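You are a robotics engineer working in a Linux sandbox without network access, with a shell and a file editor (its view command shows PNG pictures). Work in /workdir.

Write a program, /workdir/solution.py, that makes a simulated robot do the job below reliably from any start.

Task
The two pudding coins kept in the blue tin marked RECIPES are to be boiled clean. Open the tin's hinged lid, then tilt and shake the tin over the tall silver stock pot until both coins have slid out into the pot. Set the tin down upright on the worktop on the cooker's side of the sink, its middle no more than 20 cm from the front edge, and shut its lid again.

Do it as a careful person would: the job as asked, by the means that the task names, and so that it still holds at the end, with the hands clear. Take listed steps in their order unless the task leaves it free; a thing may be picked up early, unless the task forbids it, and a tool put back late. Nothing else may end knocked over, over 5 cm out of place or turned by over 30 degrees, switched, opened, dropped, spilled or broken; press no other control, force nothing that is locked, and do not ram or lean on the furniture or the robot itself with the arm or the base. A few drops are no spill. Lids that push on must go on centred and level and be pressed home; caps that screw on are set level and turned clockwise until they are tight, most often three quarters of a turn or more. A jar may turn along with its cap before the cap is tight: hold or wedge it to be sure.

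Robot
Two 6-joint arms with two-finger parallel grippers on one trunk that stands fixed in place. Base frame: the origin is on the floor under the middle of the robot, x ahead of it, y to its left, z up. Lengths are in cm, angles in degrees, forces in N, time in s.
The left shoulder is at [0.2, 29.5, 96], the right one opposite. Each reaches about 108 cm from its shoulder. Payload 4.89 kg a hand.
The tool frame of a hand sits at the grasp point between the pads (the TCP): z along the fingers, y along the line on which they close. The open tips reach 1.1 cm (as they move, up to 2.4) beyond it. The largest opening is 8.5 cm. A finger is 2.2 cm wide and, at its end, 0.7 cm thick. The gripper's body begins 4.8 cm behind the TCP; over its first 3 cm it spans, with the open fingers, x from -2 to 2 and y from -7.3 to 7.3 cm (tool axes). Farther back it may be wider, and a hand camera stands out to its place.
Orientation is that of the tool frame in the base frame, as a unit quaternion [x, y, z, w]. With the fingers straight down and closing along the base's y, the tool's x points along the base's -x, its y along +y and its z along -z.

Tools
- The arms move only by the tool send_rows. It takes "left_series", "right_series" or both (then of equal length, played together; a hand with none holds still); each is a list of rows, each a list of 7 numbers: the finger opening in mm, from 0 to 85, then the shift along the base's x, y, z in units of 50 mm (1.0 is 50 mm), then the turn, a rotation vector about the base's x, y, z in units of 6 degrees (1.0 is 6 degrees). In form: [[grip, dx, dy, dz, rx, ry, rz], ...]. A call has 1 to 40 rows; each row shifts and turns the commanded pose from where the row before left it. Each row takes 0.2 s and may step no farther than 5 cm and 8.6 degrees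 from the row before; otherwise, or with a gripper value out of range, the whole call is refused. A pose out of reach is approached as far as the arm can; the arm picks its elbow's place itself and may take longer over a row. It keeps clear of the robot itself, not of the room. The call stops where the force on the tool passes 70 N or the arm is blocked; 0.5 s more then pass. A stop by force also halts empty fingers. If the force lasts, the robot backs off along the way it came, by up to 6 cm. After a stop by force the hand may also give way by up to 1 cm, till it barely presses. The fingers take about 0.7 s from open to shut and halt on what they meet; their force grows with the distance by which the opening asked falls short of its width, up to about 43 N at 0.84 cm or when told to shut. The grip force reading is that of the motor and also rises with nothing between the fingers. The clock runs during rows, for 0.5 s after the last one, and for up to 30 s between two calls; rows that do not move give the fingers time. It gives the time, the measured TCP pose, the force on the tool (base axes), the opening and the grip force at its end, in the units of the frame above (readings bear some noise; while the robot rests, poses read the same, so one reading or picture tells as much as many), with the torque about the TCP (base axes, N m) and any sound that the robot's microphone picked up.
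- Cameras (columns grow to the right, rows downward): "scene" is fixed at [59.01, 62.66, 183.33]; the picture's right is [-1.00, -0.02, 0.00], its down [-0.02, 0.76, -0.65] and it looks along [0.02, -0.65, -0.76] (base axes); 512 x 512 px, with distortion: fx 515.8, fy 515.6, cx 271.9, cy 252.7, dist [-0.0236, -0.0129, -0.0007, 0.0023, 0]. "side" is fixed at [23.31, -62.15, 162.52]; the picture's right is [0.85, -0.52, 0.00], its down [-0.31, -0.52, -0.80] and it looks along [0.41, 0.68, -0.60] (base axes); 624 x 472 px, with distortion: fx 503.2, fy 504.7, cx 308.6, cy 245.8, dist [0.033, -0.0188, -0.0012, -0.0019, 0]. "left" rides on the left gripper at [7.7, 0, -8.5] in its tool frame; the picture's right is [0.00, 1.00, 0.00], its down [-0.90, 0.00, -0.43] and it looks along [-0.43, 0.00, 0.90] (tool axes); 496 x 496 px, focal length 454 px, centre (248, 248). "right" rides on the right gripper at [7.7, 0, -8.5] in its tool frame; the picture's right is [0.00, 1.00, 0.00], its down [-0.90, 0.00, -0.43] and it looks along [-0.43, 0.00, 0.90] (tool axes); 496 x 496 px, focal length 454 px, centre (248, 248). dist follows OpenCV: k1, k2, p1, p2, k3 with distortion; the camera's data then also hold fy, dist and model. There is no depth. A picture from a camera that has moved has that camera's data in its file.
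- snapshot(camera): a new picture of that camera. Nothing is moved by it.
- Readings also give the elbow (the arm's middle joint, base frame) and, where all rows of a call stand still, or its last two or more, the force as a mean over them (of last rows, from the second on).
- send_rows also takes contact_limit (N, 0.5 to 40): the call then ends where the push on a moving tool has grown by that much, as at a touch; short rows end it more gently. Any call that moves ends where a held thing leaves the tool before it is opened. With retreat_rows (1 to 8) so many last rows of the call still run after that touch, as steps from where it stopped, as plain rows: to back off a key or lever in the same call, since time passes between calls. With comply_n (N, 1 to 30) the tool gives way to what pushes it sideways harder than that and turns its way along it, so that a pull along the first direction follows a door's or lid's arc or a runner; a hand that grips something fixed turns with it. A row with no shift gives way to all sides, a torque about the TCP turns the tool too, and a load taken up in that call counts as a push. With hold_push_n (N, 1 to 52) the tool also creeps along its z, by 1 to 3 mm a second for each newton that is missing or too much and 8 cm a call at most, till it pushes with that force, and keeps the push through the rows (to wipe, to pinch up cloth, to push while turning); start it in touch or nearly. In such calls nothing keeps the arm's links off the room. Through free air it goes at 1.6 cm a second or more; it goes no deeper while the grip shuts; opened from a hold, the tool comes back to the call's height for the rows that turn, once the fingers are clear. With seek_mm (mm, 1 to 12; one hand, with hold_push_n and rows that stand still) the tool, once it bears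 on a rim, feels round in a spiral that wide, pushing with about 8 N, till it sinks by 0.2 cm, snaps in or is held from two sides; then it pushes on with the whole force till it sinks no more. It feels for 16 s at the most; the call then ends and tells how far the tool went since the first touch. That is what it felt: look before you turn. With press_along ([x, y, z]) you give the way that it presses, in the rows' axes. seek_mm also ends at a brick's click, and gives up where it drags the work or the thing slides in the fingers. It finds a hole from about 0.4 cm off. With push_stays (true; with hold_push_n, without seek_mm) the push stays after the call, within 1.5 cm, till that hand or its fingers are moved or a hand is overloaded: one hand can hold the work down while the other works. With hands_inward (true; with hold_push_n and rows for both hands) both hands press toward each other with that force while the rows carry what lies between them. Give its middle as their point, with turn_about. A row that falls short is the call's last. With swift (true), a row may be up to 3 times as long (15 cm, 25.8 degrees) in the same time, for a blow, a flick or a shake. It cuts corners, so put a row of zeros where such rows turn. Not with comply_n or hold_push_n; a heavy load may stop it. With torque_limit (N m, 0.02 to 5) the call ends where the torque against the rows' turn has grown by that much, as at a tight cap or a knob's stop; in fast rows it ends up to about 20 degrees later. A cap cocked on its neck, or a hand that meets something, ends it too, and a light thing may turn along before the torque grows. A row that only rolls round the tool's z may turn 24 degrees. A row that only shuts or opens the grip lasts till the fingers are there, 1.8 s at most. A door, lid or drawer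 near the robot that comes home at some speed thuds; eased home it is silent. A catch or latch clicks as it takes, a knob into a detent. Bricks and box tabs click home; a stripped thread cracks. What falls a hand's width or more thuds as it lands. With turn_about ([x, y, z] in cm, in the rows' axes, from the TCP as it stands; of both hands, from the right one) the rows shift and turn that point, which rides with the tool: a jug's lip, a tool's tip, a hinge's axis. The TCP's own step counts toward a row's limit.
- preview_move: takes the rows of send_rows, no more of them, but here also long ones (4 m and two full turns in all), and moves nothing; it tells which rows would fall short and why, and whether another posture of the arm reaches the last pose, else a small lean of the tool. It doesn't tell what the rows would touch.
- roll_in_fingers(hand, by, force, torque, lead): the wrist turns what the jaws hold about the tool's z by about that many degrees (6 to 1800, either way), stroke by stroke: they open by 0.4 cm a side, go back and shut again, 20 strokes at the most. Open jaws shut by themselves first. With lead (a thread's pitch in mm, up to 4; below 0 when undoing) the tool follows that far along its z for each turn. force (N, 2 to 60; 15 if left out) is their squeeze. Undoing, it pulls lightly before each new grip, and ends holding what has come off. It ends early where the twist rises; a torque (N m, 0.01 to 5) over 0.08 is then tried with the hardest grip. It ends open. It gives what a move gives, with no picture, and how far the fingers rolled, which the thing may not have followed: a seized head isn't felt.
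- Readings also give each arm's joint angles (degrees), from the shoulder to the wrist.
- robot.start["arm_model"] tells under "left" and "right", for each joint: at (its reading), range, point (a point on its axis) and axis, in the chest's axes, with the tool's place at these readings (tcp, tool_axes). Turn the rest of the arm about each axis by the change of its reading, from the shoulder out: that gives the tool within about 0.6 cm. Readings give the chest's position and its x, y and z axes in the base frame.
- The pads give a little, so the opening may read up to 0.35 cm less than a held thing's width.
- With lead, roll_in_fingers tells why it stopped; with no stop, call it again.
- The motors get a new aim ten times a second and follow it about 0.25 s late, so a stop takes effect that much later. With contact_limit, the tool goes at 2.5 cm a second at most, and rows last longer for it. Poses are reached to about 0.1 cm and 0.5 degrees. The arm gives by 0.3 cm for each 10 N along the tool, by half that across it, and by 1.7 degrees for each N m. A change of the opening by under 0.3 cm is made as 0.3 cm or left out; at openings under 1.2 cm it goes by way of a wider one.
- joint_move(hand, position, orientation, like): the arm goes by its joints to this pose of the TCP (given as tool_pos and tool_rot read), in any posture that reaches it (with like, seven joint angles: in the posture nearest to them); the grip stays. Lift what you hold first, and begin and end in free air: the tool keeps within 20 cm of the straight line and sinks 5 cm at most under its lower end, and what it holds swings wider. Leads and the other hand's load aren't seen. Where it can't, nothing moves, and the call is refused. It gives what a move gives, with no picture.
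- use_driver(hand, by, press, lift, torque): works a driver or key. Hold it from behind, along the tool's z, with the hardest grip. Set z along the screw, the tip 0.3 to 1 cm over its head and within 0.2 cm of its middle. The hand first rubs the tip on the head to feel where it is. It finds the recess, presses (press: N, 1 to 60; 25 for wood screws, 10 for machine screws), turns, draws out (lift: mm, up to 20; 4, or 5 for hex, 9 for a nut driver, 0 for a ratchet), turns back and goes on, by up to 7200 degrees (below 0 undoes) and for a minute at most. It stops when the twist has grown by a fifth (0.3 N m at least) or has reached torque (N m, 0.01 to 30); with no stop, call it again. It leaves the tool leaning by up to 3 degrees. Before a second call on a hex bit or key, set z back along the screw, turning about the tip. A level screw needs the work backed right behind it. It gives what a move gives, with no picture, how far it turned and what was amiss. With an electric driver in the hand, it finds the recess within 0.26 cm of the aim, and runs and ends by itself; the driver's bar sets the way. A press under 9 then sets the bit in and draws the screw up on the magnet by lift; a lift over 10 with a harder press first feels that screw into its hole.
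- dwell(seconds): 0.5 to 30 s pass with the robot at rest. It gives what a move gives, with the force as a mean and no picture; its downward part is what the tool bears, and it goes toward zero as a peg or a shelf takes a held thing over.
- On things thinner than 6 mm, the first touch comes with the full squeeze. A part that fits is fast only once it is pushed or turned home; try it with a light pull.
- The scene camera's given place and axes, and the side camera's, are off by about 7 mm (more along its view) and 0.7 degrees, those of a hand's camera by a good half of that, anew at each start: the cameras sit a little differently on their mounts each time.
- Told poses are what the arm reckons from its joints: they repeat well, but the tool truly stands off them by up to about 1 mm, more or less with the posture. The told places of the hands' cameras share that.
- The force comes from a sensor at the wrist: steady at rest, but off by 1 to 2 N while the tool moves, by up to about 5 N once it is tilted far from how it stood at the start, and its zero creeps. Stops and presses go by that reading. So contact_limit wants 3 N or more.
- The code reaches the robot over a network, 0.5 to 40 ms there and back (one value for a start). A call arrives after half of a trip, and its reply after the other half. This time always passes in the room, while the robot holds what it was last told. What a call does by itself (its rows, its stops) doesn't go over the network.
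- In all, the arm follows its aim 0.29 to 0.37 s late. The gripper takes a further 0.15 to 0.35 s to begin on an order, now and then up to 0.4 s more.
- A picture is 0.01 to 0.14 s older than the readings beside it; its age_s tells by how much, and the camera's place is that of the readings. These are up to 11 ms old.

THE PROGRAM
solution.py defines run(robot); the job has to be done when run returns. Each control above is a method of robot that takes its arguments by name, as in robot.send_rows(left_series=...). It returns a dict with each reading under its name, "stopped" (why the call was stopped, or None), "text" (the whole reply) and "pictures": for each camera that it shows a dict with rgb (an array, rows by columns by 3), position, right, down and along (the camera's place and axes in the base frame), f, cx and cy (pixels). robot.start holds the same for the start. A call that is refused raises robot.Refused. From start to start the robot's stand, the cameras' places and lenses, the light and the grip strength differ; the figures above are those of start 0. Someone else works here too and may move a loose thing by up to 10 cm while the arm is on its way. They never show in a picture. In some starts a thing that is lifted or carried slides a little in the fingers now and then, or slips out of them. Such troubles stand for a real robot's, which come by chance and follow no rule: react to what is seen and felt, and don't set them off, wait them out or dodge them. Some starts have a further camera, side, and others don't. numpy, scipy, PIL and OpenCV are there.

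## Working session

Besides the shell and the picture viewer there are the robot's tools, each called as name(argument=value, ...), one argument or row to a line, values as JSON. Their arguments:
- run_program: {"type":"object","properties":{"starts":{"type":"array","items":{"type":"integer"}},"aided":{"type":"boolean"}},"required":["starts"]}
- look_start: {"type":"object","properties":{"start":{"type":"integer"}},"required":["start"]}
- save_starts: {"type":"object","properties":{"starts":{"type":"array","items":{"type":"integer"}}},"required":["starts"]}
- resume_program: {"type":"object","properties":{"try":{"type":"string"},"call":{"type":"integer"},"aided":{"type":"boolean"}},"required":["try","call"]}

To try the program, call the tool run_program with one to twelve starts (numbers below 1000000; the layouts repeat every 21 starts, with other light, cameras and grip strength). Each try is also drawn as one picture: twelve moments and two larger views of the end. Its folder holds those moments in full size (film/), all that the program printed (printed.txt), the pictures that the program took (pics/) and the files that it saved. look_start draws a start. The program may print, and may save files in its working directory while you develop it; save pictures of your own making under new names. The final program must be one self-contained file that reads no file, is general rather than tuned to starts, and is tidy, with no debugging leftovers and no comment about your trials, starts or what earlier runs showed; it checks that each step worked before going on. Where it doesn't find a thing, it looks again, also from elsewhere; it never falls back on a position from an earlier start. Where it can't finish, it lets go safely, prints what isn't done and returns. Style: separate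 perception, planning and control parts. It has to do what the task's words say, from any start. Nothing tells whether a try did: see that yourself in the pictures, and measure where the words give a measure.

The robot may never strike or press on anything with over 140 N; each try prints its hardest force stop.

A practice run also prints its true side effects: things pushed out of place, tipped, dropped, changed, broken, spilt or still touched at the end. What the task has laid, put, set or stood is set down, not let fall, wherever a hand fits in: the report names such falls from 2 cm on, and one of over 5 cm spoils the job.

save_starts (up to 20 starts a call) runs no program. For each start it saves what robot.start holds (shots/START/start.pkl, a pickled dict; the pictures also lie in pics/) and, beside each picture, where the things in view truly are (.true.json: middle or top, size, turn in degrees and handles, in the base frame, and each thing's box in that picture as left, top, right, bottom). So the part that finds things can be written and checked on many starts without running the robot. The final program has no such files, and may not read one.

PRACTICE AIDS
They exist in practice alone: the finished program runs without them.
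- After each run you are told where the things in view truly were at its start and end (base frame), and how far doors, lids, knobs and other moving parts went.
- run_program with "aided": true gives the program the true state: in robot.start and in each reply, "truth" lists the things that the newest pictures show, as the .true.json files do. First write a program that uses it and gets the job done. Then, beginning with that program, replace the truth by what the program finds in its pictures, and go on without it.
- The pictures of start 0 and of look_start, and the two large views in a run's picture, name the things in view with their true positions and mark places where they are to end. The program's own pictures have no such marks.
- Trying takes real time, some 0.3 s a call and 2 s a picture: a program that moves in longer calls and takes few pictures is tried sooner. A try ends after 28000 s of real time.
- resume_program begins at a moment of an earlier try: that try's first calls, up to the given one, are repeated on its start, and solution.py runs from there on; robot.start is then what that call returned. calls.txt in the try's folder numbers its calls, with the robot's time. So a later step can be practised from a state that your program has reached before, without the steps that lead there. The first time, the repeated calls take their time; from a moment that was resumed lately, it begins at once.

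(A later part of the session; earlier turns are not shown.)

```bash
cd /workdir; ls; ls dev runs; wc -l dev/sol.py; sed -n 1,420p dev/sol.py
```

```text
dev
m.py
pics
runs
sheet.py
shots
solution.py
start0
v
dev:
c1.py
debug.py
e1.py
e2.py
e3.py
e4.py
e5.py
kin.py
lib0.py
off.py
p1.py
p2.py
p2b.py
reach.py
sol.py
t1.py
t10.py
t11.py
t12.py
t2.py
t3.py
t4.py
t5.py
t6.py
t7.py
t8.py
t9.py

runs:
003_start0
004_start0
005_start0
006_start0
007_start0
008_start1
008_start2
008_start3
008_start4
008_start5
008_start6
009_start10
009_start11
009_start12
009_start13
009_start14
009_start7
009_start8
009_start9
010_start0
990 dev/sol.py
"""Tip the coins from the blue RECIPES tin into the stock pot, then put the tin back and shut it.

The left hand does the work; the right hand only carries a camera that watches it.
Lengths are in cm and angles in degrees; places are in the base frame unless noted.
"""
from dataclasses import dataclass, replace

import cv2
import numpy as np
from scipy.ndimage import binary_fill_holes, uniform_filter
from scipy.optimize import least_squares
from scipy.spatial.transform import Rotation

# ============================================================ geometry and the things' shapes

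X, Y, Z = np.eye(3)


def rotation(vector):
    return Rotation.from_rotvec(vector, degrees=True).as_matrix()


def rotation_vector(matrix):
    return Rotation.from_matrix(matrix).as_rotvec(degrees=True)


def box(xs, ys, zs):
    return np.array([(x, y, z) for x in xs for y in ys for z in zs], float)


def circle(centre, radius):
    angles = np.radians(np.arange(0, 360, 10))
    return centre + radius * np.column_stack([np.cos(angles), np.sin(angles), 0 * angles])


class Pose:
    """A frame: `a @ b` chains two frames, `a @ points` maps points out of the frame."""

    def __init__(self, p=(0, 0, 0), R=np.eye(3)):
        self.p, self.R = np.array(p, float), R

    def __matmul__(self, other):
        if isinstance(other, Pose):
            return Pose(self @ other.p, self.R @ other.R)
        return np.asarray(other, float) @ self.R.T + self.p

    def inverse(self):
        return Pose(-self.R.T @ self.p, self.R.T)

    def shifted(self, shift):
        return Pose(self.p + shift, self.R)

    def backed(self, distance):
        """This frame drawn back along its own z."""
        return self.shifted(-distance * self.R[:, 2])

    def nudged(self, step):
        """This frame after a shift and a turn (six numbers) along its own axes."""
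        return self @ Pose(step[:3], rotation(step[3:]))

    def step_to(self, other):
        """The shift and the rotation vector that lead to another frame."""
        return other.p - self.p, rotation_vector(other.R @ self.R.T)

    def gap_to(self, other):
        """The distance and the angle to another frame."""
        return np.linalg.norm(self.step_to(other), axis=1)


# The tin's frame lies in the middle of its bottom, with x from the catch to the hinge.
TIN_HALF_DEPTH, TIN_HALF_WIDTH, TIN_HEIGHT, TIN_CORNER = 5.5, 8.45, 7.5, 1.4
TIN_FOOT = 0.4  # the rounded foot mirrors the worktop and does not look blue
TIN_WALLS = (-TIN_HALF_DEPTH, TIN_HALF_DEPTH), (-TIN_HALF_WIDTH, TIN_HALF_WIDTH)
BODY = np.array([(sx * (TIN_HALF_DEPTH - TIN_CORNER * (1 - np.cos(a))),
                  sy * (TIN_HALF_WIDTH - TIN_CORNER * (1 - np.sin(a))), z)
                 for sx, sy, z in box((-1, 1), (-1, 1), (TIN_FOOT, TIN_HEIGHT))
                 for a in np.radians([0, 30, 60, 90])])
HINGE = np.array([5.7, 0.0, 7.7])
LID = box((-11.27, -0.17), (-8.52, 8.52), (0.0, 0.27))  # from the hinge
CATCH = box((-12.9, -11.2), (-2.0, 2.0), (-0.3, 0.3))  # from the hinge
SHUT, OPEN = 0.0, 105.0
COINS, COIN_RADIUS = 2, 1.2
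POT_INNER_RADIUS, POT_OUTER_RADIUS, POT_DEPTH = 13.35, 14.4, 22.8


@dataclass(frozen=True)
class Tin:
    pose: Pose
    lid: float

    def parts(self):
        """The corners of the body, the lid and the catch, in the tin's frame."""
        lid = Pose(HINGE, rotation(Y * self.lid))
        return BODY, lid @ LID, lid @ CATCH

    @property
    def middle(self):
        return self.pose @ (Z * TIN_HEIGHT / 2)


@dataclass(frozen=True)
class Edge:
    """The worktop's front edge: a point on it and the level direction into the worktop."""
    point: np.ndarray
    inward: np.ndarray

    def distance(self, point):
        return (point - self.point) @ self.inward


# ================================================================================= perception

WORKSPACE = np.array([(25.0, -70.0, 70.0), (105.0, 70.0, 115.0)])

# How far a fit may move the tin, along and about its own axes.
ANY_HEIGHT = np.array([5, 5, 5, 0.01, 0.01, 20])
ON_WORKTOP = np.array([5, 5, 0.05, 0.01, 0.01, 20])
IN_FINGERS = np.array([2, 0.2, 2, 2, 10, 2])


@dataclass
class Mount:
    """How a camera is taken to sit, relative to its told place, and how unsure that is."""
    offset: Pose
    slack: float


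class View:
    """One picture with its camera."""

    def __init__(self, name, mount, picture):
        self.name, self.mount = name, mount
        axes = np.column_stack([picture[axis] for axis in ("right", "down", "along")])
        self.told = Pose(picture["position"], Rotation.from_matrix(axes).as_matrix())
        self.focal = np.array([picture["f"], picture.get("fy", picture["f"])])
        self.centre = np.array([picture["cx"], picture["cy"]]) - 0.5
        self.distortion = picture.get("dist")
        self.rgb = cv2.GaussianBlur(np.asarray(picture["rgb"], np.float32), (0, 0), 0.8)
        self.grey = self.rgb.mean(axis=2)
        red, green, blue = self.rgb.transpose(2, 0, 1)
        blueness = (blue - 0.35 * red - 0.65 * green) / (0.12 * self.grey + 10)
        blueness -= np.clip(np.median(blueness), -1.0, 0.3)
        self.blueness = np.tanh(blueness / 2)
        hue = cv2.cvtColor(self.rgb, cv2.COLOR_RGB2HSV)[..., 0]
        self.tin_blue = np.float32(binary_fill_holes((blueness > 1.0) & (np.abs(hue - 225) < 20)))

    def project(self, points, offset=None):
        """The pixels of points; with an offset, as if the camera sat that way on its mount."""
        local = (self.told @ (offset or self.mount.offset)).inverse() @ points
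        xy = np.clip(local[..., :2] / np.maximum(local[..., 2:], 0.1), -1.5, 1.5)
        if self.distortion is not None:
            k1, k2, p1, p2, k3 = self.distortion
            r2 = np.sum(xy * xy, axis=-1, keepdims=True)
            radial = 1 + r2 * (k1 + r2 * (k2 + r2 * k3))
            xy = xy * (radial + 2 * xy @ [[p2], [p1]]) + r2 * (p2, p1)
        return xy * self.focal + self.centre

    def shows(self, pixels, margin=2):
        size = np.array(self.grey.shape[::-1])
        return np.all((pixels >= margin) & (pixels < size - margin), axis=-1)

    def pixels_per_cm(self, point):
        return self.focal[0] / np.linalg.norm(point - self.told.p)

    def mask(self, *shapes, shrink=1):
        """The pixels covered by the convex hull of any of the sets of points."""
        mask = np.zeros([side // shrink for side in self.grey.shape], np.uint8)
        for points in shapes:
            hull = cv2.convexHull(np.int32(self.project(points) * 16 / shrink))
            cv2.fillConvexPoly(mask, hull, 1, shift=4)
        return mask


def sample(image, pixels):
    """The image's values at a two-dimensional array of pixels."""
    return cv2.remap(image, np.float32(pixels), None, cv2.INTER_LINEAR,
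                     borderMode=cv2.BORDER_REPLICATE)


# ---- the tin

def bluest_place(views, worktop):
    """The place in the workspace that is tin-blue in the most views, or None."""
    axes = [np.arange(low, high, 2.0) for low, high in WORKSPACE.T]
    if worktop is not None:
        axes[2] = worktop + np.arange(1, 16, 2.0)
    grid = np.stack(np.meshgrid(*axes, indexing="ij"), axis=-1)
    votes = np.zeros(grid.shape[:3])
    for view in views:
        pixels = view.project(grid.reshape(len(grid), -1, 3))
        votes += (sample(view.tin_blue, pixels) * view.shows(pixels)).reshape(votes.shape)
    votes = uniform_filter(votes, size=(5, 5, 3))
    return grid[np.unravel_index(votes.argmax(), votes.shape)] if votes.max() > 1.1 else None


def search_tin(views, worktop, last_seen):
    """The upright tin, shut or open, whose outline covers the blue best; or None.

    The catch is taken to be on the robot's side. Without a worktop height, that is sought too.
    """
    hints = [place for place in (bluest_place(views, worktop), last_seen) if place is not None]
    if not hints:
        return None
    gains = [cv2.resize(view.tin_blue - 0.45, [side // 4 for side in view.grey.shape[::-1]],
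                        interpolation=cv2.INTER_AREA) / view.pixels_per_cm(hints[0]) ** 2
             for view in views]

    def tin_at(state):
        return Tin(Pose(state[:3], rotation(Z * state[3])), state[4])

    def cover(state):
        tin = tin_at(state)
        shapes = [tin.pose @ part for part in tin.parts()[:2]]
        return sum(np.sum(gain * view.mask(*shapes, shrink=4)) for view, gain in zip(views, gains))

    def climb(state):
        moves = np.diag([1, 1, worktop is None, 5, 0])[:4]
        best = cover(state)
        for size in (2.0, 1.0, 0.4):
            improved = True
            while improved:
                improved = False
                for move in size * np.vstack([moves, -moves]):
                    if abs(state[3] + move[3]) < 90 and (score := cover(state + move)) > best:
                        state, best, improved = state + move, score, True
        return state

    around = box((-12, -8, -4, 0, 4), (-8, -4, 0, 4, 8), range(-60, 61, 30))
    found = []
    for lid in (SHUT, OPEN):
        seeds = [np.array([x + dx, y + dy, worktop or z - TIN_HEIGHT / 2, yaw, lid])
                 for x, y, z in hints for dx, dy, yaw in around]
        found += map(climb, sorted(seeds, key=cover)[-3:])
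    return tin_at(max(found, key=cover))


def tin_outline(view, tin, offset):
    """Points (tin's frame) on the blue outline that the view should show, with outward normals."""
    hulls = []
    for part in tin.parts():
        pixels = view.project(tin.pose @ part, offset)
        order = cv2.convexHull(np.float32(pixels), returnPoints=False)[:, 0]
        sides = np.roll(pixels[order], -1, axis=0) - pixels[order]
        lengths = np.linalg.norm(sides, axis=1) + 1e-6
        outward = sides[:, ::-1] * (1, -1) / lengths[:, None]
        hulls.append((part[order], pixels[order], outward, lengths))

    def outside(pixels, hull, margin):
        return np.sum((pixels[:, None] - hull[1]) * hull[2], axis=2).max(axis=1) > margin

    body, lid, catch = hulls
    spacing = 0.5 * view.pixels_per_cm(tin.middle)
    points, normals = [], []
    for (corners, _, outward, lengths), other, margin in ((body, lid, 1.5), (lid, body, -1.5)):
        ends = np.cumsum(lengths)
        along = np.arange(spacing / 2, ends[-1], spacing)
        side = np.searchsorted(ends, along)
        rest = ((ends[side] - along) / lengths[side])[:, None]
        on_side = rest * corners[side] + (1 - rest) * np.roll(corners, -1, axis=0)[side]
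        pixels = view.project(tin.pose @ on_side, offset)
        seen = view.shows(pixels, 5) & outside(pixels, other, margin) & outside(pixels, catch, 3)
        points.append(on_side[seen])
        normals.append(outward[side][seen])
    return np.vstack(points), np.vstack(normals)


def blue_edges(view, tin, offset, reach):
    """Where the blue truly ends, within `reach` cm of the tin's outline.

    Gives the outline points that have such an edge, their normals, the edges' pixels and
    the number of points tried.
    """
    points, normals = tin_outline(view, tin, offset)
    if not len(points):
        return points, normals, normals, 0
    pixels = view.project(tin.pose @ points, offset)
    span = max(2, round(reach * view.pixels_per_cm(tin.middle))) + 1.5
    steps = np.arange(-span, span + 0.25, 0.5)
    profile = sample(view.blueness, pixels[:, None] + steps[:, None] * normals[:, None])
    drop = profile[:, :-4] - profile[:, 4:]
    peak = drop[:, 1:-1].argmax(axis=1) + 1
    before, top, after = (drop[np.arange(len(drop)), peak + k] for k in (-1, 0, 1))
    good = (top > 0.1) & (top >= before) & (top >= after)
    step = steps[peak + 2] + 0.25 * (after - before) / (np.abs(2 * top - before - after) + 1e-6)
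    return points[good], normals[good], (pixels + step[:, None] * normals)[good], len(points)


@dataclass(frozen=True)
class Fit:
    """A fitted tin, the cameras' fitted offsets, and the share of its outline seen in each view."""
    tin: Tin
    offsets: dict
    support: list

    @property
    def agreement(self):
        """The support that at least two views give."""
        return sorted(self.support)[-min(2, len(self.support))]


def fit_tin(views, guess, freedom):
    """Fit the tin's outline to the views, letting each camera give a little on its mount."""
    mounts = {view.name: view.mount for view in views}
    spread = np.vstack([freedom] + [np.full(6, mount.slack) for mount in mounts.values()])

    def unpack(state):
        steps = state.reshape(-1, 6) * spread
        offsets = {name: mounts[name].offset.nudged(step) for name, step in zip(mounts, steps[1:])}
        return replace(guess, pose=guess.pose.nudged(steps[0])), offsets

    def misses(state, matches):
        tin, offsets = unpack(state)
        return [np.sum(normals * (view.project(tin.pose @ points, offsets[view.name]) - edges), 1)
                for view, (points, normals, edges, _) in zip(views, matches)]

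    def residuals(state, matches, scale):
        miss = np.concatenate(misses(state, matches))
        return np.concatenate([state, 0.7 * np.sign(miss) * np.sqrt(np.log1p((miss / scale) ** 2))])

    state = np.zeros(spread.size)
    for reach, scale in ((1.5, 4.0), (0.8, 2.0), (0.3, 1.0), (0.15, 0.7)):
        tin, offsets = unpack(state)
        matches = [blue_edges(view, tin, offsets[view.name], reach) for view in views]
        state = least_squares(residuals, state, args=(matches, scale), max_nfev=8).x
    support = [np.sum(np.abs(miss) < 1.5) / max(match[3], 40)
               for miss, match in zip(misses(state, matches), matches)]
    return Fit(*unpack(state), support)


def find_tin(views, worktop=None, last_seen=None):
    """The tin standing upright, or None."""
    guess = search_tin(views, worktop, last_seen)
    if guess is None:
        return None
    fit = fit_tin(views, guess, ANY_HEIGHT if worktop is None else ON_WORKTOP)
    return fit.tin if fit.agreement > 0.58 else None


def find_held_tin(views, expected):
    """The pose of the open tin in the fingers, where it may have sunk; or None."""
    fits = [fit_tin(views, Tin(expected.shifted(-Z * sunk), OPEN), IN_FINGERS) for sunk in (0, 1.5)]
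    best = max(fits, key=lambda fit: sum(fit.support))
    return best.tin.pose if best.agreement > 0.5 else None


# ---- the pot

def rim_scores(view, xs, ys, z):
    """For each centre, how well the view shows a bright ring of the rim's size at height z."""
    cell = xs[1] - xs[0]
    pixels = view.project(np.stack(np.meshgrid(xs, ys, [z], indexing="ij"), axis=-1)[:, :, 0])
    slope = np.array(np.gradient(np.log(sample(view.grey, pixels) + 20))) * view.shows(pixels)
    slope /= np.hypot(np.linalg.norm(slope, axis=0), 0.05)
    half = int(POT_OUTER_RADIUS / cell) + 3
    spoke = cell * np.mgrid[-half:half + 1, -half:half + 1]
    radius = np.linalg.norm(spoke, axis=0) + 1e-6
    inner, outer = (np.exp(-((radius - edge) / (0.7 * cell)) ** 2)
                    for edge in (POT_INNER_RADIUS - cell / 3, POT_OUTER_RADIUS + cell / 3))
    kernel = spoke / radius * (0.65 * inner / inner.sum() - 0.35 * outer / outer.sum())
    return sum(cv2.filter2D(np.float32(along), -1, np.float32(weights),
                            borderType=cv2.BORDER_CONSTANT)
               for along, weights in zip(slope, kernel))


def best_rim(views, centre, spread, cell):
    """The score and the middle of the rim that the views show best, in a box about a centre."""
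    margin = POT_OUTER_RADIUS + 2
    dx, dy = (np.arange(-half - margin, half + margin, cell) for half in spread[:2])
    inside = np.outer(np.abs(dx) <= spread[0], np.abs(dy) <= spread[1])
    found = []
    for dz in np.arange(-spread[2], spread[2] + 0.1, 1.25 * cell):
        scores = inside * sum(rim_scores(view, centre[0] + dx, centre[1] + dy, centre[2] + dz)
                              for view in views)
        i, j = np.unravel_index(scores.argmax(), scores.shape)
        found.append((scores[i, j], centre + (dx[i], dy[j], dz)))
    return max(found, key=lambda entry: entry[0])


def find_pot(views, centre, spread):
    """The middle of the stock pot's rim, in a box about a centre; or None."""
    _, rough = best_rim(views, centre, spread, cell=0.7)
    score, rim = best_rim(views, rough, np.minimum(spread, 2.0), cell=0.4)
    return rim if score > 0.42 else None


def find_tall_pot(views, worktop):
    """The rim of a tall pot anywhere in the workspace, or None."""
    low, high = WORKSPACE[:, :2]
    return find_pot(views, np.append((low + high) / 2, worktop + 28), np.append((high - low) / 2, 10))


# ---- the coins and the worktop

def count_coins(view, opening, floor):
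    """The number of copper coins on a floor that show through an opening (both given as points)."""
    region = (view.mask(opening) & view.mask(floor)) > 0
    if not region.any():
        return 0
    red, green, blue = np.log(view.rgb + 10).transpose(2, 0, 1)
    warmth = (red - green) + 0.5 * (green - blue)
    copper = region & (warmth > 0.3 + max(0, np.median(warmth[region]))) & (red > green + 0.15)
    copper = cv2.morphologyEx(np.uint8(copper), cv2.MORPH_CLOSE, np.ones((3, 3)))
    whole = np.pi * (COIN_RADIUS * view.pixels_per_cm(floor.mean(axis=0))) ** 2
    areas = cv2.connectedComponentsWithStats(copper)[2][1:, cv2.CC_STAT_AREA] / whole
    return int(np.sum(np.ceil(areas[areas > 0.06] / 1.2)))


def coins_in_tin(view, tin):
    opening = box(*TIN_WALLS, [TIN_HEIGHT]) * (0.93, 0.94, 1)
    return count_coins(view, tin.pose @ opening, tin.pose @ box(*TIN_WALLS, (0, 2 * COIN_RADIUS)))


def coins_in_pot(view, rim):
    floor = [circle(rim + Z * (z - POT_DEPTH), POT_INNER_RADIUS) for z in (0, 2 * COIN_RADIUS)]
    return count_coins(view, circle(rim, POT_INNER_RADIUS - 0.7), np.vstack(floor))


def find_front_edge(view, spot):
    """The line in front of a spot on the worktop where the bright top ends; or None."""
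    back, along = np.arange(0, 35, 0.25), np.arange(-12, 12.1, 1.0)
```

```bash
cd /workdir; sed -n 420,990p dev/sol.py
```

```text
    back, along = np.arange(0, 35, 0.25), np.arange(-12, 12.1, 1.0)
    found = []
    for yaw in range(-30, 31, 2):
        inward, across, _ = rotation(Z * yaw).T
        pixels = view.project(spot - back[:, None, None] * inward + along[:, None] * across)
        light, seen = np.log(sample(view.grey, pixels) + 20), view.shows(pixels)
        drop = np.mean((light[:-2] - light[2:]).clip(-0.5, 0.5) * seen[:-2] * seen[2:], axis=1)
        found.append((drop.max(), Edge(spot - back[drop.argmax() + 1] * inward, inward)))
    score, edge = max(found, key=lambda entry: entry[0])
    return edge if score > 0.25 else None


# =================================================================================== planning

CAMERA_ON_TOP, CAMERA_ASIDE, CAMERA_BELOW = 0, -90, 180  # rolls of the hand
HAND_CAMERA = Pose((7.7, 0, -8.5), rotation(-25.6 * Y))  # in the tool frame; looks along its z
PINCH_OPENING, CAGE_OPENING, WIDE_OPEN = 40, 35, 85  # mm
PINCH_PITCH = 65
PINCH_POINT = np.array([1.0, 8.35, 4.3])  # on the left short wall, in the tin's frame
SPOUT = np.array([5.0, -8.0, TIN_HEIGHT])  # the corner of the tin that the coins leave by
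RIM_CLEARANCE = 3.8
TRAVEL_HEIGHT = WORKSPACE[1, 2] + 13
EDGE_DISTANCES = 7.5, 17.0  # of the tin's middle from the front edge, well within the 20 cm allowed


def aim(azimuth, pitch, roll):
    """The orientation whose z points that way, pitched down from level, and is rolled about it."""
    level = np.column_stack([Z, -Y, X])
    return rotation(Z * azimuth) @ rotation(Y * pitch) @ level @ rotation(Z * roll)


def look_pose(target, azimuth, pitch, distance, roll):
    """The hand's pose that has its camera look at a target."""
    return Pose(target, aim(azimuth, pitch, roll)).backed(distance) @ HAND_CAMERA.inverse()


def overhead_pose(tin, back=0.0):
    """The hand's pose for looking down on the tin, clear of its open lid."""
    return tin.pose @ look_pose((0.5 - back, 0, 5), 0, 82, 35, CAMERA_ON_TOP)


def pot_poses(rim):
    """The hand's poses for seeing the pot's rim and all of its floor, from different sides."""
    return [look_pose(rim, azimuth, pitch, 35, -35) for azimuth, pitch in ((5, 75), (35, 72), (-30, 72))]


def watch_pose(tin, target):
    """The right hand's pose for watching a target from high up beside the tin."""
    x, y, z = sight = target - (tin.middle + (-18, -34, 52))
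    azimuth, pitch = np.degrees([np.arctan2(y, x), np.arctan2(-z, np.hypot(x, y))])
    return look_pose(target, azimuth, pitch, np.linalg.norm(sight), CAMERA_BELOW)


def scan_poses():
    """High poses from which the left camera sees the workspace, strip by strip."""
    x, _, z = WORKSPACE.mean(axis=0)
    return [look_pose((x, y, z), azimuth, 58, 60, CAMERA_ASIDE)
            for y, azimuth in ((30, 10), (0, -10), (-30, -35))]


def routes(start, goal):
    """Ways between two free poses: up, across with the wrist rolling one way or the other, down."""
    axis = np.cross(Z, start.R.T @ goal.R @ Z)
    sine, cosine = np.linalg.norm(axis), start.R[:, 2] @ goal.R[:, 2]
    swing = axis * np.degrees(np.arctan2(sine, cosine)) / (sine + 1e-9)
    roll = rotation_vector((start.R @ rotation(swing)).T @ goal.R)[2]
    level = min(max(start.p[2], goal.p[2]), TRAVEL_HEIGHT)
    for share in (1.0, 0.85):
        ends = [pose.p if pose.p[2] >= level else np.append(share * pose.p[:2], level)
                for pose in (start, goal)]
        for turn in (roll, roll - np.copysign(360, roll)):
            yield [Pose((1 - f) * ends[0] + f * ends[1],
                        start.R @ rotation(f * swing) @ rotation(f * turn * Z))
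                   for f in np.linspace(0, 1, 5)] + [goal]


def lid_point(angle, radius):
    """A point in the plane of the lid when it stands at an angle, in the tin's frame."""
    return HINGE + rotation(Y * angle) @ (-radius * X)


def opening_path(tin):
    """A pose before the tin, then a path on which the shut fingertips lift the lid by its catch."""
    hand = aim(0, 35, CAMERA_ON_TOP)
    angles = np.arange(0, 101, 10)
    radii = np.interp(angles, (0, 10, 50), (11.9, 11.7, 10.3))
    tips = [(-12, 0, 11), (-10, 0, 6), (-6.3, 0, 6), *map(lid_point, angles, radii)]
    tips.append(lid_point(80, radii[-1]))
    return [tin.pose @ Pose(tip - hand @ (1.1, 0, 2.3), hand) for tip in tips]


def shutting_path(tin, angles):
    """Poses with the lid's free edge between the parted fingers, resting on the lower one."""
    path = []
    for angle in angles:
        hand = aim(0, np.interp(angle, (0, 96), (28, 70)), CAMERA_ASIDE)
        tip = lid_point(angle, np.interp(angle, (0, 20, 96), (12.1, 11.6, 10.6)))
        path.append(tin.pose @ Pose(tip - hand @ (0, -CAGE_OPENING / 20, 2.1), hand))
    return path


def pinch_pose(tin):
    """The hand's pose with the tin's left wall between the fingers."""
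    return tin.pose @ Pose(PINCH_POINT, aim(0, PINCH_PITCH, CAMERA_BELOW))


def badly_gripped(grip):
    """Whether the tin (its pose in the tool frame) has slid too far to be poured safely."""
    distance, angle = grip.inverse().gap_to(pinch_pose(Tin(Pose(), OPEN)))
    return distance > 2.0 or angle > 10


def above_rim(grip, hand, place, point, rim):
    """The hand's pose that has a point of the tin over a place, and all of the tin above the rim."""
    tin = Pose(R=hand) @ grip
    lowest = (tin @ np.vstack(Tin(tin, OPEN).parts()))[:, 2].min()
    return Pose(np.append(place[:2] - (tin @ point)[:2], rim[2] + RIM_CLEARANCE - lowest), hand)


def raised_poses(grip, spot, rim):
    """Poses that hold the tin over its spot, higher than the pot, leaning a little to its hinge."""
    hand = aim(0, PINCH_PITCH + 5, CAMERA_BELOW)
    return [above_rim(grip, hand, spot.p + shift, np.zeros(3), rim)
            for shift in ((0, 0, 0), (-3, 6, 0), (-6, 12, 0))]


@dataclass(frozen=True)
class Pour:
    """The way from the raised tin to over the pot, and the poses that tip it further."""
    way: list
    tilts: list


def pour_plans(grip, raised, rim):
    """Pours that keep the lid hanging open, with the spout over the pot's middle or near it."""
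    roll = 124
    for shift, azimuth in (((1.5, 1.5, 0), -25), ((-2, 1.5, 0), -20), ((-5, 2, 0), -10),
                           ((-5, -3, 0), 0)):
        def tipped(pitch, share=1.0):
            hand = aim(share * azimuth, pitch, CAMERA_BELOW + share * roll)
            return above_rim(grip, hand, rim + shift, SPOUT, rim)

        entry = tipped(24)
        way = [raised]
        for share in np.linspace(0, 1, 9)[1:]:
            pose = tipped(np.interp(share, np.linspace(0, 1, 5), (70, 60, 42, 29, 24)), share)
            pose.p[:2] = (raised.p + share * (entry.p - raised.p))[:2]
            way.append(pose)
        yield Pour(way, [tipped(pitch) for pitch in range(15, -26, -5)])


def shake_path(pose, grip, times):
    """Quick strokes along the axis of the tin's mouth."""
    return [pose.shifted(-2.5 * (pose @ grip).R[:, 2]), pose] * times


def resting_place(tin, edge):
    """Where the tin stands, shifted if need be to a proper distance from the front edge."""
    distance = edge.distance(tin.middle)
    return tin.pose.shifted((np.clip(distance, *EDGE_DISTANCES) - distance) * edge.inward)


# ==================================================================================== control

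# The most that one row may shift and turn.
BRISK, STEADY, TIPPING, GENTLE = (4.0, 7.0), (2.5, 5.0), (2.0, 2.5), (1.0, 3.0)
CREEP, EASE = (0.3, 2.0), (0.1, 1.0)
MAX_ROUNDS, MAX_POURS = 14, 3


class Setback(Exception):
    """A step did not go as planned."""


class Arms:
    """Moves the hands along paths of poses and makes sure that they got there."""

    def __init__(self, robot):
        self.robot, self.reading = robot, robot.start
        self.opening = {"left": WIDE_OPEN, "right": WIDE_OPEN}
        self.thuds = 0

    def pose(self, hand="left"):
        return Pose(self.reading[f"{hand}_tool_pos"],
                    Rotation.from_quat(self.reading[f"{hand}_tool_rot"]).as_matrix())

    @property
    def holding(self):
        """Whether the left fingers are told to shut and something keeps them apart."""
        return self.opening["left"] == 0 and self.reading["left_opening"] > 0.12

    def steps(self, hand, path, pace):
        steps = [self.pose(hand)]
        for goal in path:
            here = steps[-1]
            shift, turn = here.step_to(goal)
            count = max(1, int(np.ceil(np.max(here.gap_to(goal) / pace) - 0.1)))
            steps += [Pose(here.p + f * shift, rotation(f * turn) @ here.R)
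                      for f in np.arange(1, count + 1) / count]
        return steps[1:]

    def series(self, hand, steps):
        moves = (here.step_to(there) for here, there in zip([self.pose(hand)] + steps, steps))
        return {f"{hand}_series": [[self.opening[hand], *(shift / 5).tolist(), *(turn / 6).tolist()]
                                   for shift, turn in moves]}

    def reaches(self, path, hand="left"):
        try:
            reply = self.robot.preview_move(**self.series(hand, self.steps(hand, path, (20, 40))))
        except self.robot.Refused:
            return False
        return "every row is in reach" in reply["text"]

    def send(self, hand, steps, **limits):
        """Play one row for each step and a last one at rest; tell whether the call was stopped."""
        try:
            self.reading = self.robot.send_rows(**self.series(hand, steps + steps[-1:]), **limits)
        except self.robot.Refused as refusal:
            raise Setback(f"a move was refused ({refusal})") from refusal
        self.thuds += self.reading["text"].count("thud")
        return bool(self.reading["stopped"])

    def feel_along(self, path, pace, hand="left", **limits):
        """Follow a path; tell whether something stopped the hand on the way."""
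        while path:
            steps = self.steps(hand, path, pace)
            steps, path = steps[:39], steps[39:]
            if self.send(hand, steps, **limits):
                return True
            if np.any(self.pose(hand).gap_to(steps[-1]) > (1.0, 4.0)):
                raise Setback(f"the {hand} hand fell short of its aim")
        return False

    def follow(self, path, pace, hand="left", **limits):
        if self.feel_along(path, pace, hand, **limits):
            raise Setback(f"the {hand} hand was stopped ({self.reading['stopped']})")

    def travel(self, goal, hand="left", opening=WIDE_OPEN):
        """Take the empty hand to a pose in free air."""
        self.opening[hand] = opening
        route = next((way for way in routes(self.pose(hand), goal) if self.reaches(way, hand)), None)
        if route is None:
            raise Setback(f"a pose is out of the {hand} hand's reach")
        self.follow(route, BRISK, hand)

    def retrace(self, path):
        """Go back to the start of a path from wherever the left hand is on it."""
        nearest = np.argmin([self.pose().gap_to(pose) @ (1, 0.3) for pose in path])
        self.follow(path[nearest::-1], STEADY)

    def grip(self, opening):
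        self.opening["left"] = opening
        self.send("left", [self.pose()] * 3)

    def withdraw(self, distance):
        self.follow([self.pose().backed(distance)], STEADY)


class Eyes:
    """Takes the pictures and keeps what is known about the cameras' mounts."""

    def __init__(self, robot):
        self.robot = robot
        self.mounts = {name: Mount(Pose(), 0.4 if name in ("left", "right") else 0.7)
                       for name in robot.start["pictures"]}

    def first_views(self):
        return [View(name, self.mounts[name], picture)
                for name, picture in self.robot.start["pictures"].items()]

    def view(self, name):
        return View(name, self.mounts[name], self.robot.snapshot(camera=name)["pictures"][name])

    def views(self):
        """A view from each camera: the left one, the right one, then the fixed ones."""
        return [self.view(name) for name in dict.fromkeys(["left", "right", *self.mounts])]

    def adopt(self, offsets):
        for name, mount in self.mounts.items():
            mount.offset = offsets[name]
            mount.slack *= 0.25 if name == "left" else 0.5


class Job:
    """Looks at the tin, does the step that its state calls for, and looks again."""

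    def __init__(self, robot):
        self.arms, self.eyes = Arms(robot), Eyes(robot)
        self.tin = self.worktop = self.edge = self.rim = self.grip = None
        self.coins_left, self.coins_in_pot, self.pours = COINS, None, 0

    def work(self):
        self.survey()
        for _ in range(MAX_ROUNDS):
            self.inspect_tin()
            step = self.next_step()
            if step is None:
                return
            try:
                step()
            except Setback as setback:
                print(f"Setback: {setback}.")
                self.let_go()
        self.inspect_tin()

    def next_step(self):
        if self.pours and self.coins_in_pot is None:
            return self.count_pot
        if self.must_pour or not self.well_placed:
            return self.open_lid if self.tin.lid == SHUT else self.handle_tin
        return self.shut_lid if self.tin.lid == OPEN else None

    @property
    def must_pour(self):
        return self.coins_left > 0 and self.pours < MAX_POURS

    @property
    def well_placed(self):
        return (self.tin is not None and self.edge is not None
                and TIN_HALF_DEPTH < self.edge.distance(self.tin.middle) < EDGE_DISTANCES[1] + 2)

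    def undone(self):
        """What the last looks do not show as done."""
        in_pot = self.coins_in_pot or 0
        checks = {f"only {in_pot} of the {COINS} coins were seen in the pot": in_pot >= COINS,
                  "the tin was not seen upright near the front edge": self.well_placed,
                  "the lid was not seen shut": self.tin is not None and self.tin.lid == SHUT}
        return [fault for fault, done in checks.items() if not done]

    # ---- looking

    def scan(self, find, name):
        """Look over the workspace from one place after another until `find` gives a result."""
        earlier = []
        for pose in scan_poses():
            self.arms.travel(pose)
            views = self.eyes.views()
            found = find(views + earlier, self.worktop)
            if found is not None:
                return found
            earlier.append(views[0])
        raise Setback(f"the {name} was not found")

    def watch(self, target):
        """Turn the right hand's camera to a target, unless it looks there already."""
        pose = watch_pose(self.tin, target)
        if np.any(self.arms.pose("right").gap_to(pose) > (4, 6)):
            self.arms.travel(pose, "right")

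    def survey(self):
        first = self.eyes.first_views()
        self.tin = find_tin(first) or self.scan(find_tin, "tin")
        self.calibrate()
        self.locate_edge()
        self.locate_pot(find_tall_pot(first, self.worktop))

    def calibrate(self):
        """See the tin with the left camera rolled three ways; that fixes it and the mounts."""
        for _ in range(3):
            self.watch(self.tin.middle)
            before = self.eyes.view("right")
            close = []
            for azimuth, pitch, roll in ((-10, 55, CAMERA_BELOW), (-20, 70, CAMERA_ASIDE)):
                self.arms.travel(look_pose(self.tin.middle, azimuth, pitch, 38, roll))
                close.append(self.eyes.view("left"))
            self.arms.travel(overhead_pose(self.tin))
            views = self.eyes.views()
            self.tin = find_tin(views) or self.scan(find_tin, "tin")
            then, now = (fit_tin([view], self.tin, ON_WORKTOP).tin for view in (before, views[1]))
            fit = fit_tin(close + views, self.tin, ANY_HEIGHT)
            if then.pose.gap_to(now.pose)[0] < 0.5 and min(fit.support[:3]) > 0.55:
                self.eyes.adopt(fit.offsets)
                self.tin, self.worktop = fit.tin, fit.tin.pose.p[2]
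                return
        raise Setback("the views of the tin do not agree")

    def locate_edge(self):
        for back in (0, 8, 16):
            if back:
                self.arms.travel(overhead_pose(self.tin, back))
            self.edge = find_front_edge(self.eyes.view("left"), self.tin.pose.p)
            if self.edge is not None:
                return
        raise Setback("the worktop's front edge was not found")

    def locate_pot(self, hint):
        """Measure the pot's rim from above."""
        for side in range(3):
            hint = self.scan(find_tall_pot, "stock pot") if hint is None else hint
            self.arms.travel(pot_poses(hint)[side])
            hint = find_pot([self.eyes.view("left")], hint, (12, 12, 7))
            if hint is not None:
                self.rim = hint
                return
        raise Setback("the stock pot's rim was not found")

    def inspect_tin(self):
        """Look down on the tin: where it stands, how its lid is and what is left in it."""
        for _ in range(4):
            aimed = self.tin
            self.watch(aimed.middle)
            self.arms.travel(overhead_pose(aimed))
            views = self.eyes.views()
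            self.tin = None
            self.tin = (find_tin(views, self.worktop, aimed.middle)
                        or self.scan(find_tin, "upright tin"))
            if self.tin.pose.gap_to(aimed.pose)[0] < 2:
                if self.pours and self.tin.lid == OPEN:
                    self.coins_left = coins_in_tin(views[0], self.tin)
                return
        raise Setback("the tin is not where it was seen")

    def confirm_tin(self):
        """Make sure, with the hand about to touch it, that the tin is still as it was."""
        tin = find_tin(self.eyes.views(), self.worktop, self.tin.middle)
        if tin is None:
            raise Setback("the tin was lost from sight")
        known, self.tin = self.tin, tin
        if tin.lid != known.lid or np.any(tin.pose.gap_to(known.pose) > (1.0, 5.0)):
            raise Setback("the tin has moved")

    def measure_grip(self):
        """See how the tin sits in the fingers now; give the views, or None if it is not seen."""
        if not self.arms.holding:
            raise Setback("the tin is not in the fingers")
        hand, views = self.arms.pose(), self.eyes.views()
        seen = find_held_tin(views, hand @ self.grip)
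        if seen is None:
            return None
        self.grip = hand.inverse() @ seen
        return views

    def require_good_grip(self):
        views = self.measure_grip()
        if views is None or badly_gripped(self.grip):
            raise Setback("the tin does not sit well in the fingers")
        return views

    def count_pot(self):
        """Look into the pot, from further sides if not both coins show."""
        self.coins_in_pot = 0
        for pose in pot_poses(self.rim):
            self.arms.travel(pose)
            view = self.eyes.view("left")
            rim = find_pot([view], self.rim, (12, 12, 0))
            self.rim = self.rim if rim is None else rim
            self.coins_in_pot = max(self.coins_in_pot, coins_in_pot(view, self.rim))
            if self.coins_in_pot + self.coins_left >= COINS:
                return

    # ---- the lid

    def open_lid(self):
        self.arms.travel(opening_path(self.tin)[0], opening=0)
        self.confirm_tin()
        self.arms.follow(opening_path(self.tin)[1:], GENTLE)

    def shut_lid(self):
        lowering = np.linspace(96, 3, 13)
        self.arms.travel(shutting_path(self.tin, lowering)[0].backed(6), opening=CAGE_OPENING)
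        self.confirm_tin()
        path = shutting_path(self.tin, lowering)
        self.arms.follow(path[:1], GENTLE, contact_limit=6)
        self.arms.follow(path[1:], GENTLE)
        self.arms.follow(shutting_path(self.tin, (0, -6)), EASE)
        self.arms.withdraw(5)

    # ---- the tin in the hand

    def handle_tin(self):
        """Pick the open tin up, pour if there are coins in it, and set it down."""
        spot = resting_place(self.tin, self.edge)
        self.pick_up()
        try:
            if self.must_pour:
                self.pour(spot)
        finally:
            if self.arms.holding:
                self.set_down(spot)

    def pick_up(self):
        self.arms.travel(pinch_pose(self.tin).backed(12), opening=PINCH_OPENING)
        self.confirm_tin()
        pinch = pinch_pose(self.tin)
        self.arms.follow([pinch.backed(8)], GENTLE)
        self.arms.follow([pinch], GENTLE, contact_limit=6)
        self.arms.grip(0)
        self.grip = self.arms.pose().inverse() @ self.tin.pose
        if not self.arms.holding:
            raise Setback("the fingers missed the tin's wall")
        self.arms.follow([pinch.shifted(4 * Z)], GENTLE)
        self.require_good_grip()

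    def choose_pour(self, starts, part):
        """The first pour, from any of the raised poses, whose given part is in reach."""
        for raised in starts:
            for pour in pour_plans(self.grip, raised, self.rim):
                if self.arms.reaches(pour.way[part] + pour.tilts):
                    return pour
        raise Setback("the pot is out of reach for pouring")

    def pour(self, spot):
        raised = self.choose_pour(raised_poses(self.grip, spot, self.rim), slice(None)).way[0]
        self.arms.follow([raised], STEADY)
        self.watch((self.rim + (raised @ self.grip).p) / 2 + 5 * Z)
        self.require_good_grip()
        pour = self.choose_pour([raised], slice(None))
        try:
            self.arms.follow(pour.way[1:], STEADY)
            self.track_pot(self.require_good_grip()[1:])
            pour = self.choose_pour([raised], slice(-1, None))
            self.arms.follow(pour.way[-1:], TIPPING)
            self.tip_out(pour.tilts)
        finally:
            self.arms.retrace(pour.way + pour.tilts)

    def track_pot(self, views):
        """Make sure that the pot is under the tin, and follow it if it has been moved."""
        for view in views:
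            rim = find_pot([view], self.rim, (14, 14, 0))
            if rim is not None:
                self.rim = rim if np.linalg.norm(rim - self.rim) > 2.5 else self.rim
                return
        raise Setback("the pot was lost from sight")

    def tip_out(self, tilts):
        """Tilt and shake, and shake on while fewer coins were heard to land than the tin held."""
        self.pours, self.coins_in_pot, self.arms.thuds = self.pours + 1, None, 0
        for stage in (tilts[:3], tilts[3:]):
            self.arms.follow(stage, TIPPING)
            self.arms.follow(shake_path(stage[-1], self.grip, 3), BRISK)
        for _ in range(2):
            if self.arms.thuds < self.coins_left and self.arms.holding:
                self.arms.follow(shake_path(tilts[-1], self.grip, 5), BRISK)

    def set_down(self, spot):
        """Lower the tin until the worktop bears it, then let go."""
        self.measure_grip()
        self.arms.follow([spot.shifted(5 * Z) @ self.grip.inverse()], STEADY)
        self.watch(Tin(spot, OPEN).middle)
        self.measure_grip()
        self.arms.follow([spot.shifted(2.5 * Z) @ self.grip.inverse()], GENTLE, contact_limit=5)
        self.tin = Tin(spot, OPEN)
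        self.let_go()

    def let_go(self):
        """Lower the tin, if it is held, until it is borne; then open and draw the hand back."""
        for _ in range(3):
            if not self.arms.holding:
                break
            height = (self.arms.pose() @ self.grip).p[2] - self.worktop
            self.arms.feel_along([self.arms.pose().shifted(-(height + 1.5) * Z)], CREEP,
                                 contact_limit=4)
            if not self.arms.holding or not self.measure_grip():
                continue
            if (self.arms.pose() @ self.grip).p[2] < self.worktop + 1.0:
                break
        if self.arms.opening["left"] < PINCH_OPENING and self.grip is not None:
            self.arms.grip(PINCH_OPENING)
        self.grip = None
        self.arms.withdraw(12)


def run(robot):
    job = Job(robot)
    try:
        job.work()
    except Setback as setback:
        print(f"Stopped: {setback}.")
    faults = job.undone()
    print(f"Not done: {'; '.join(faults)}." if faults else "Done.")
```

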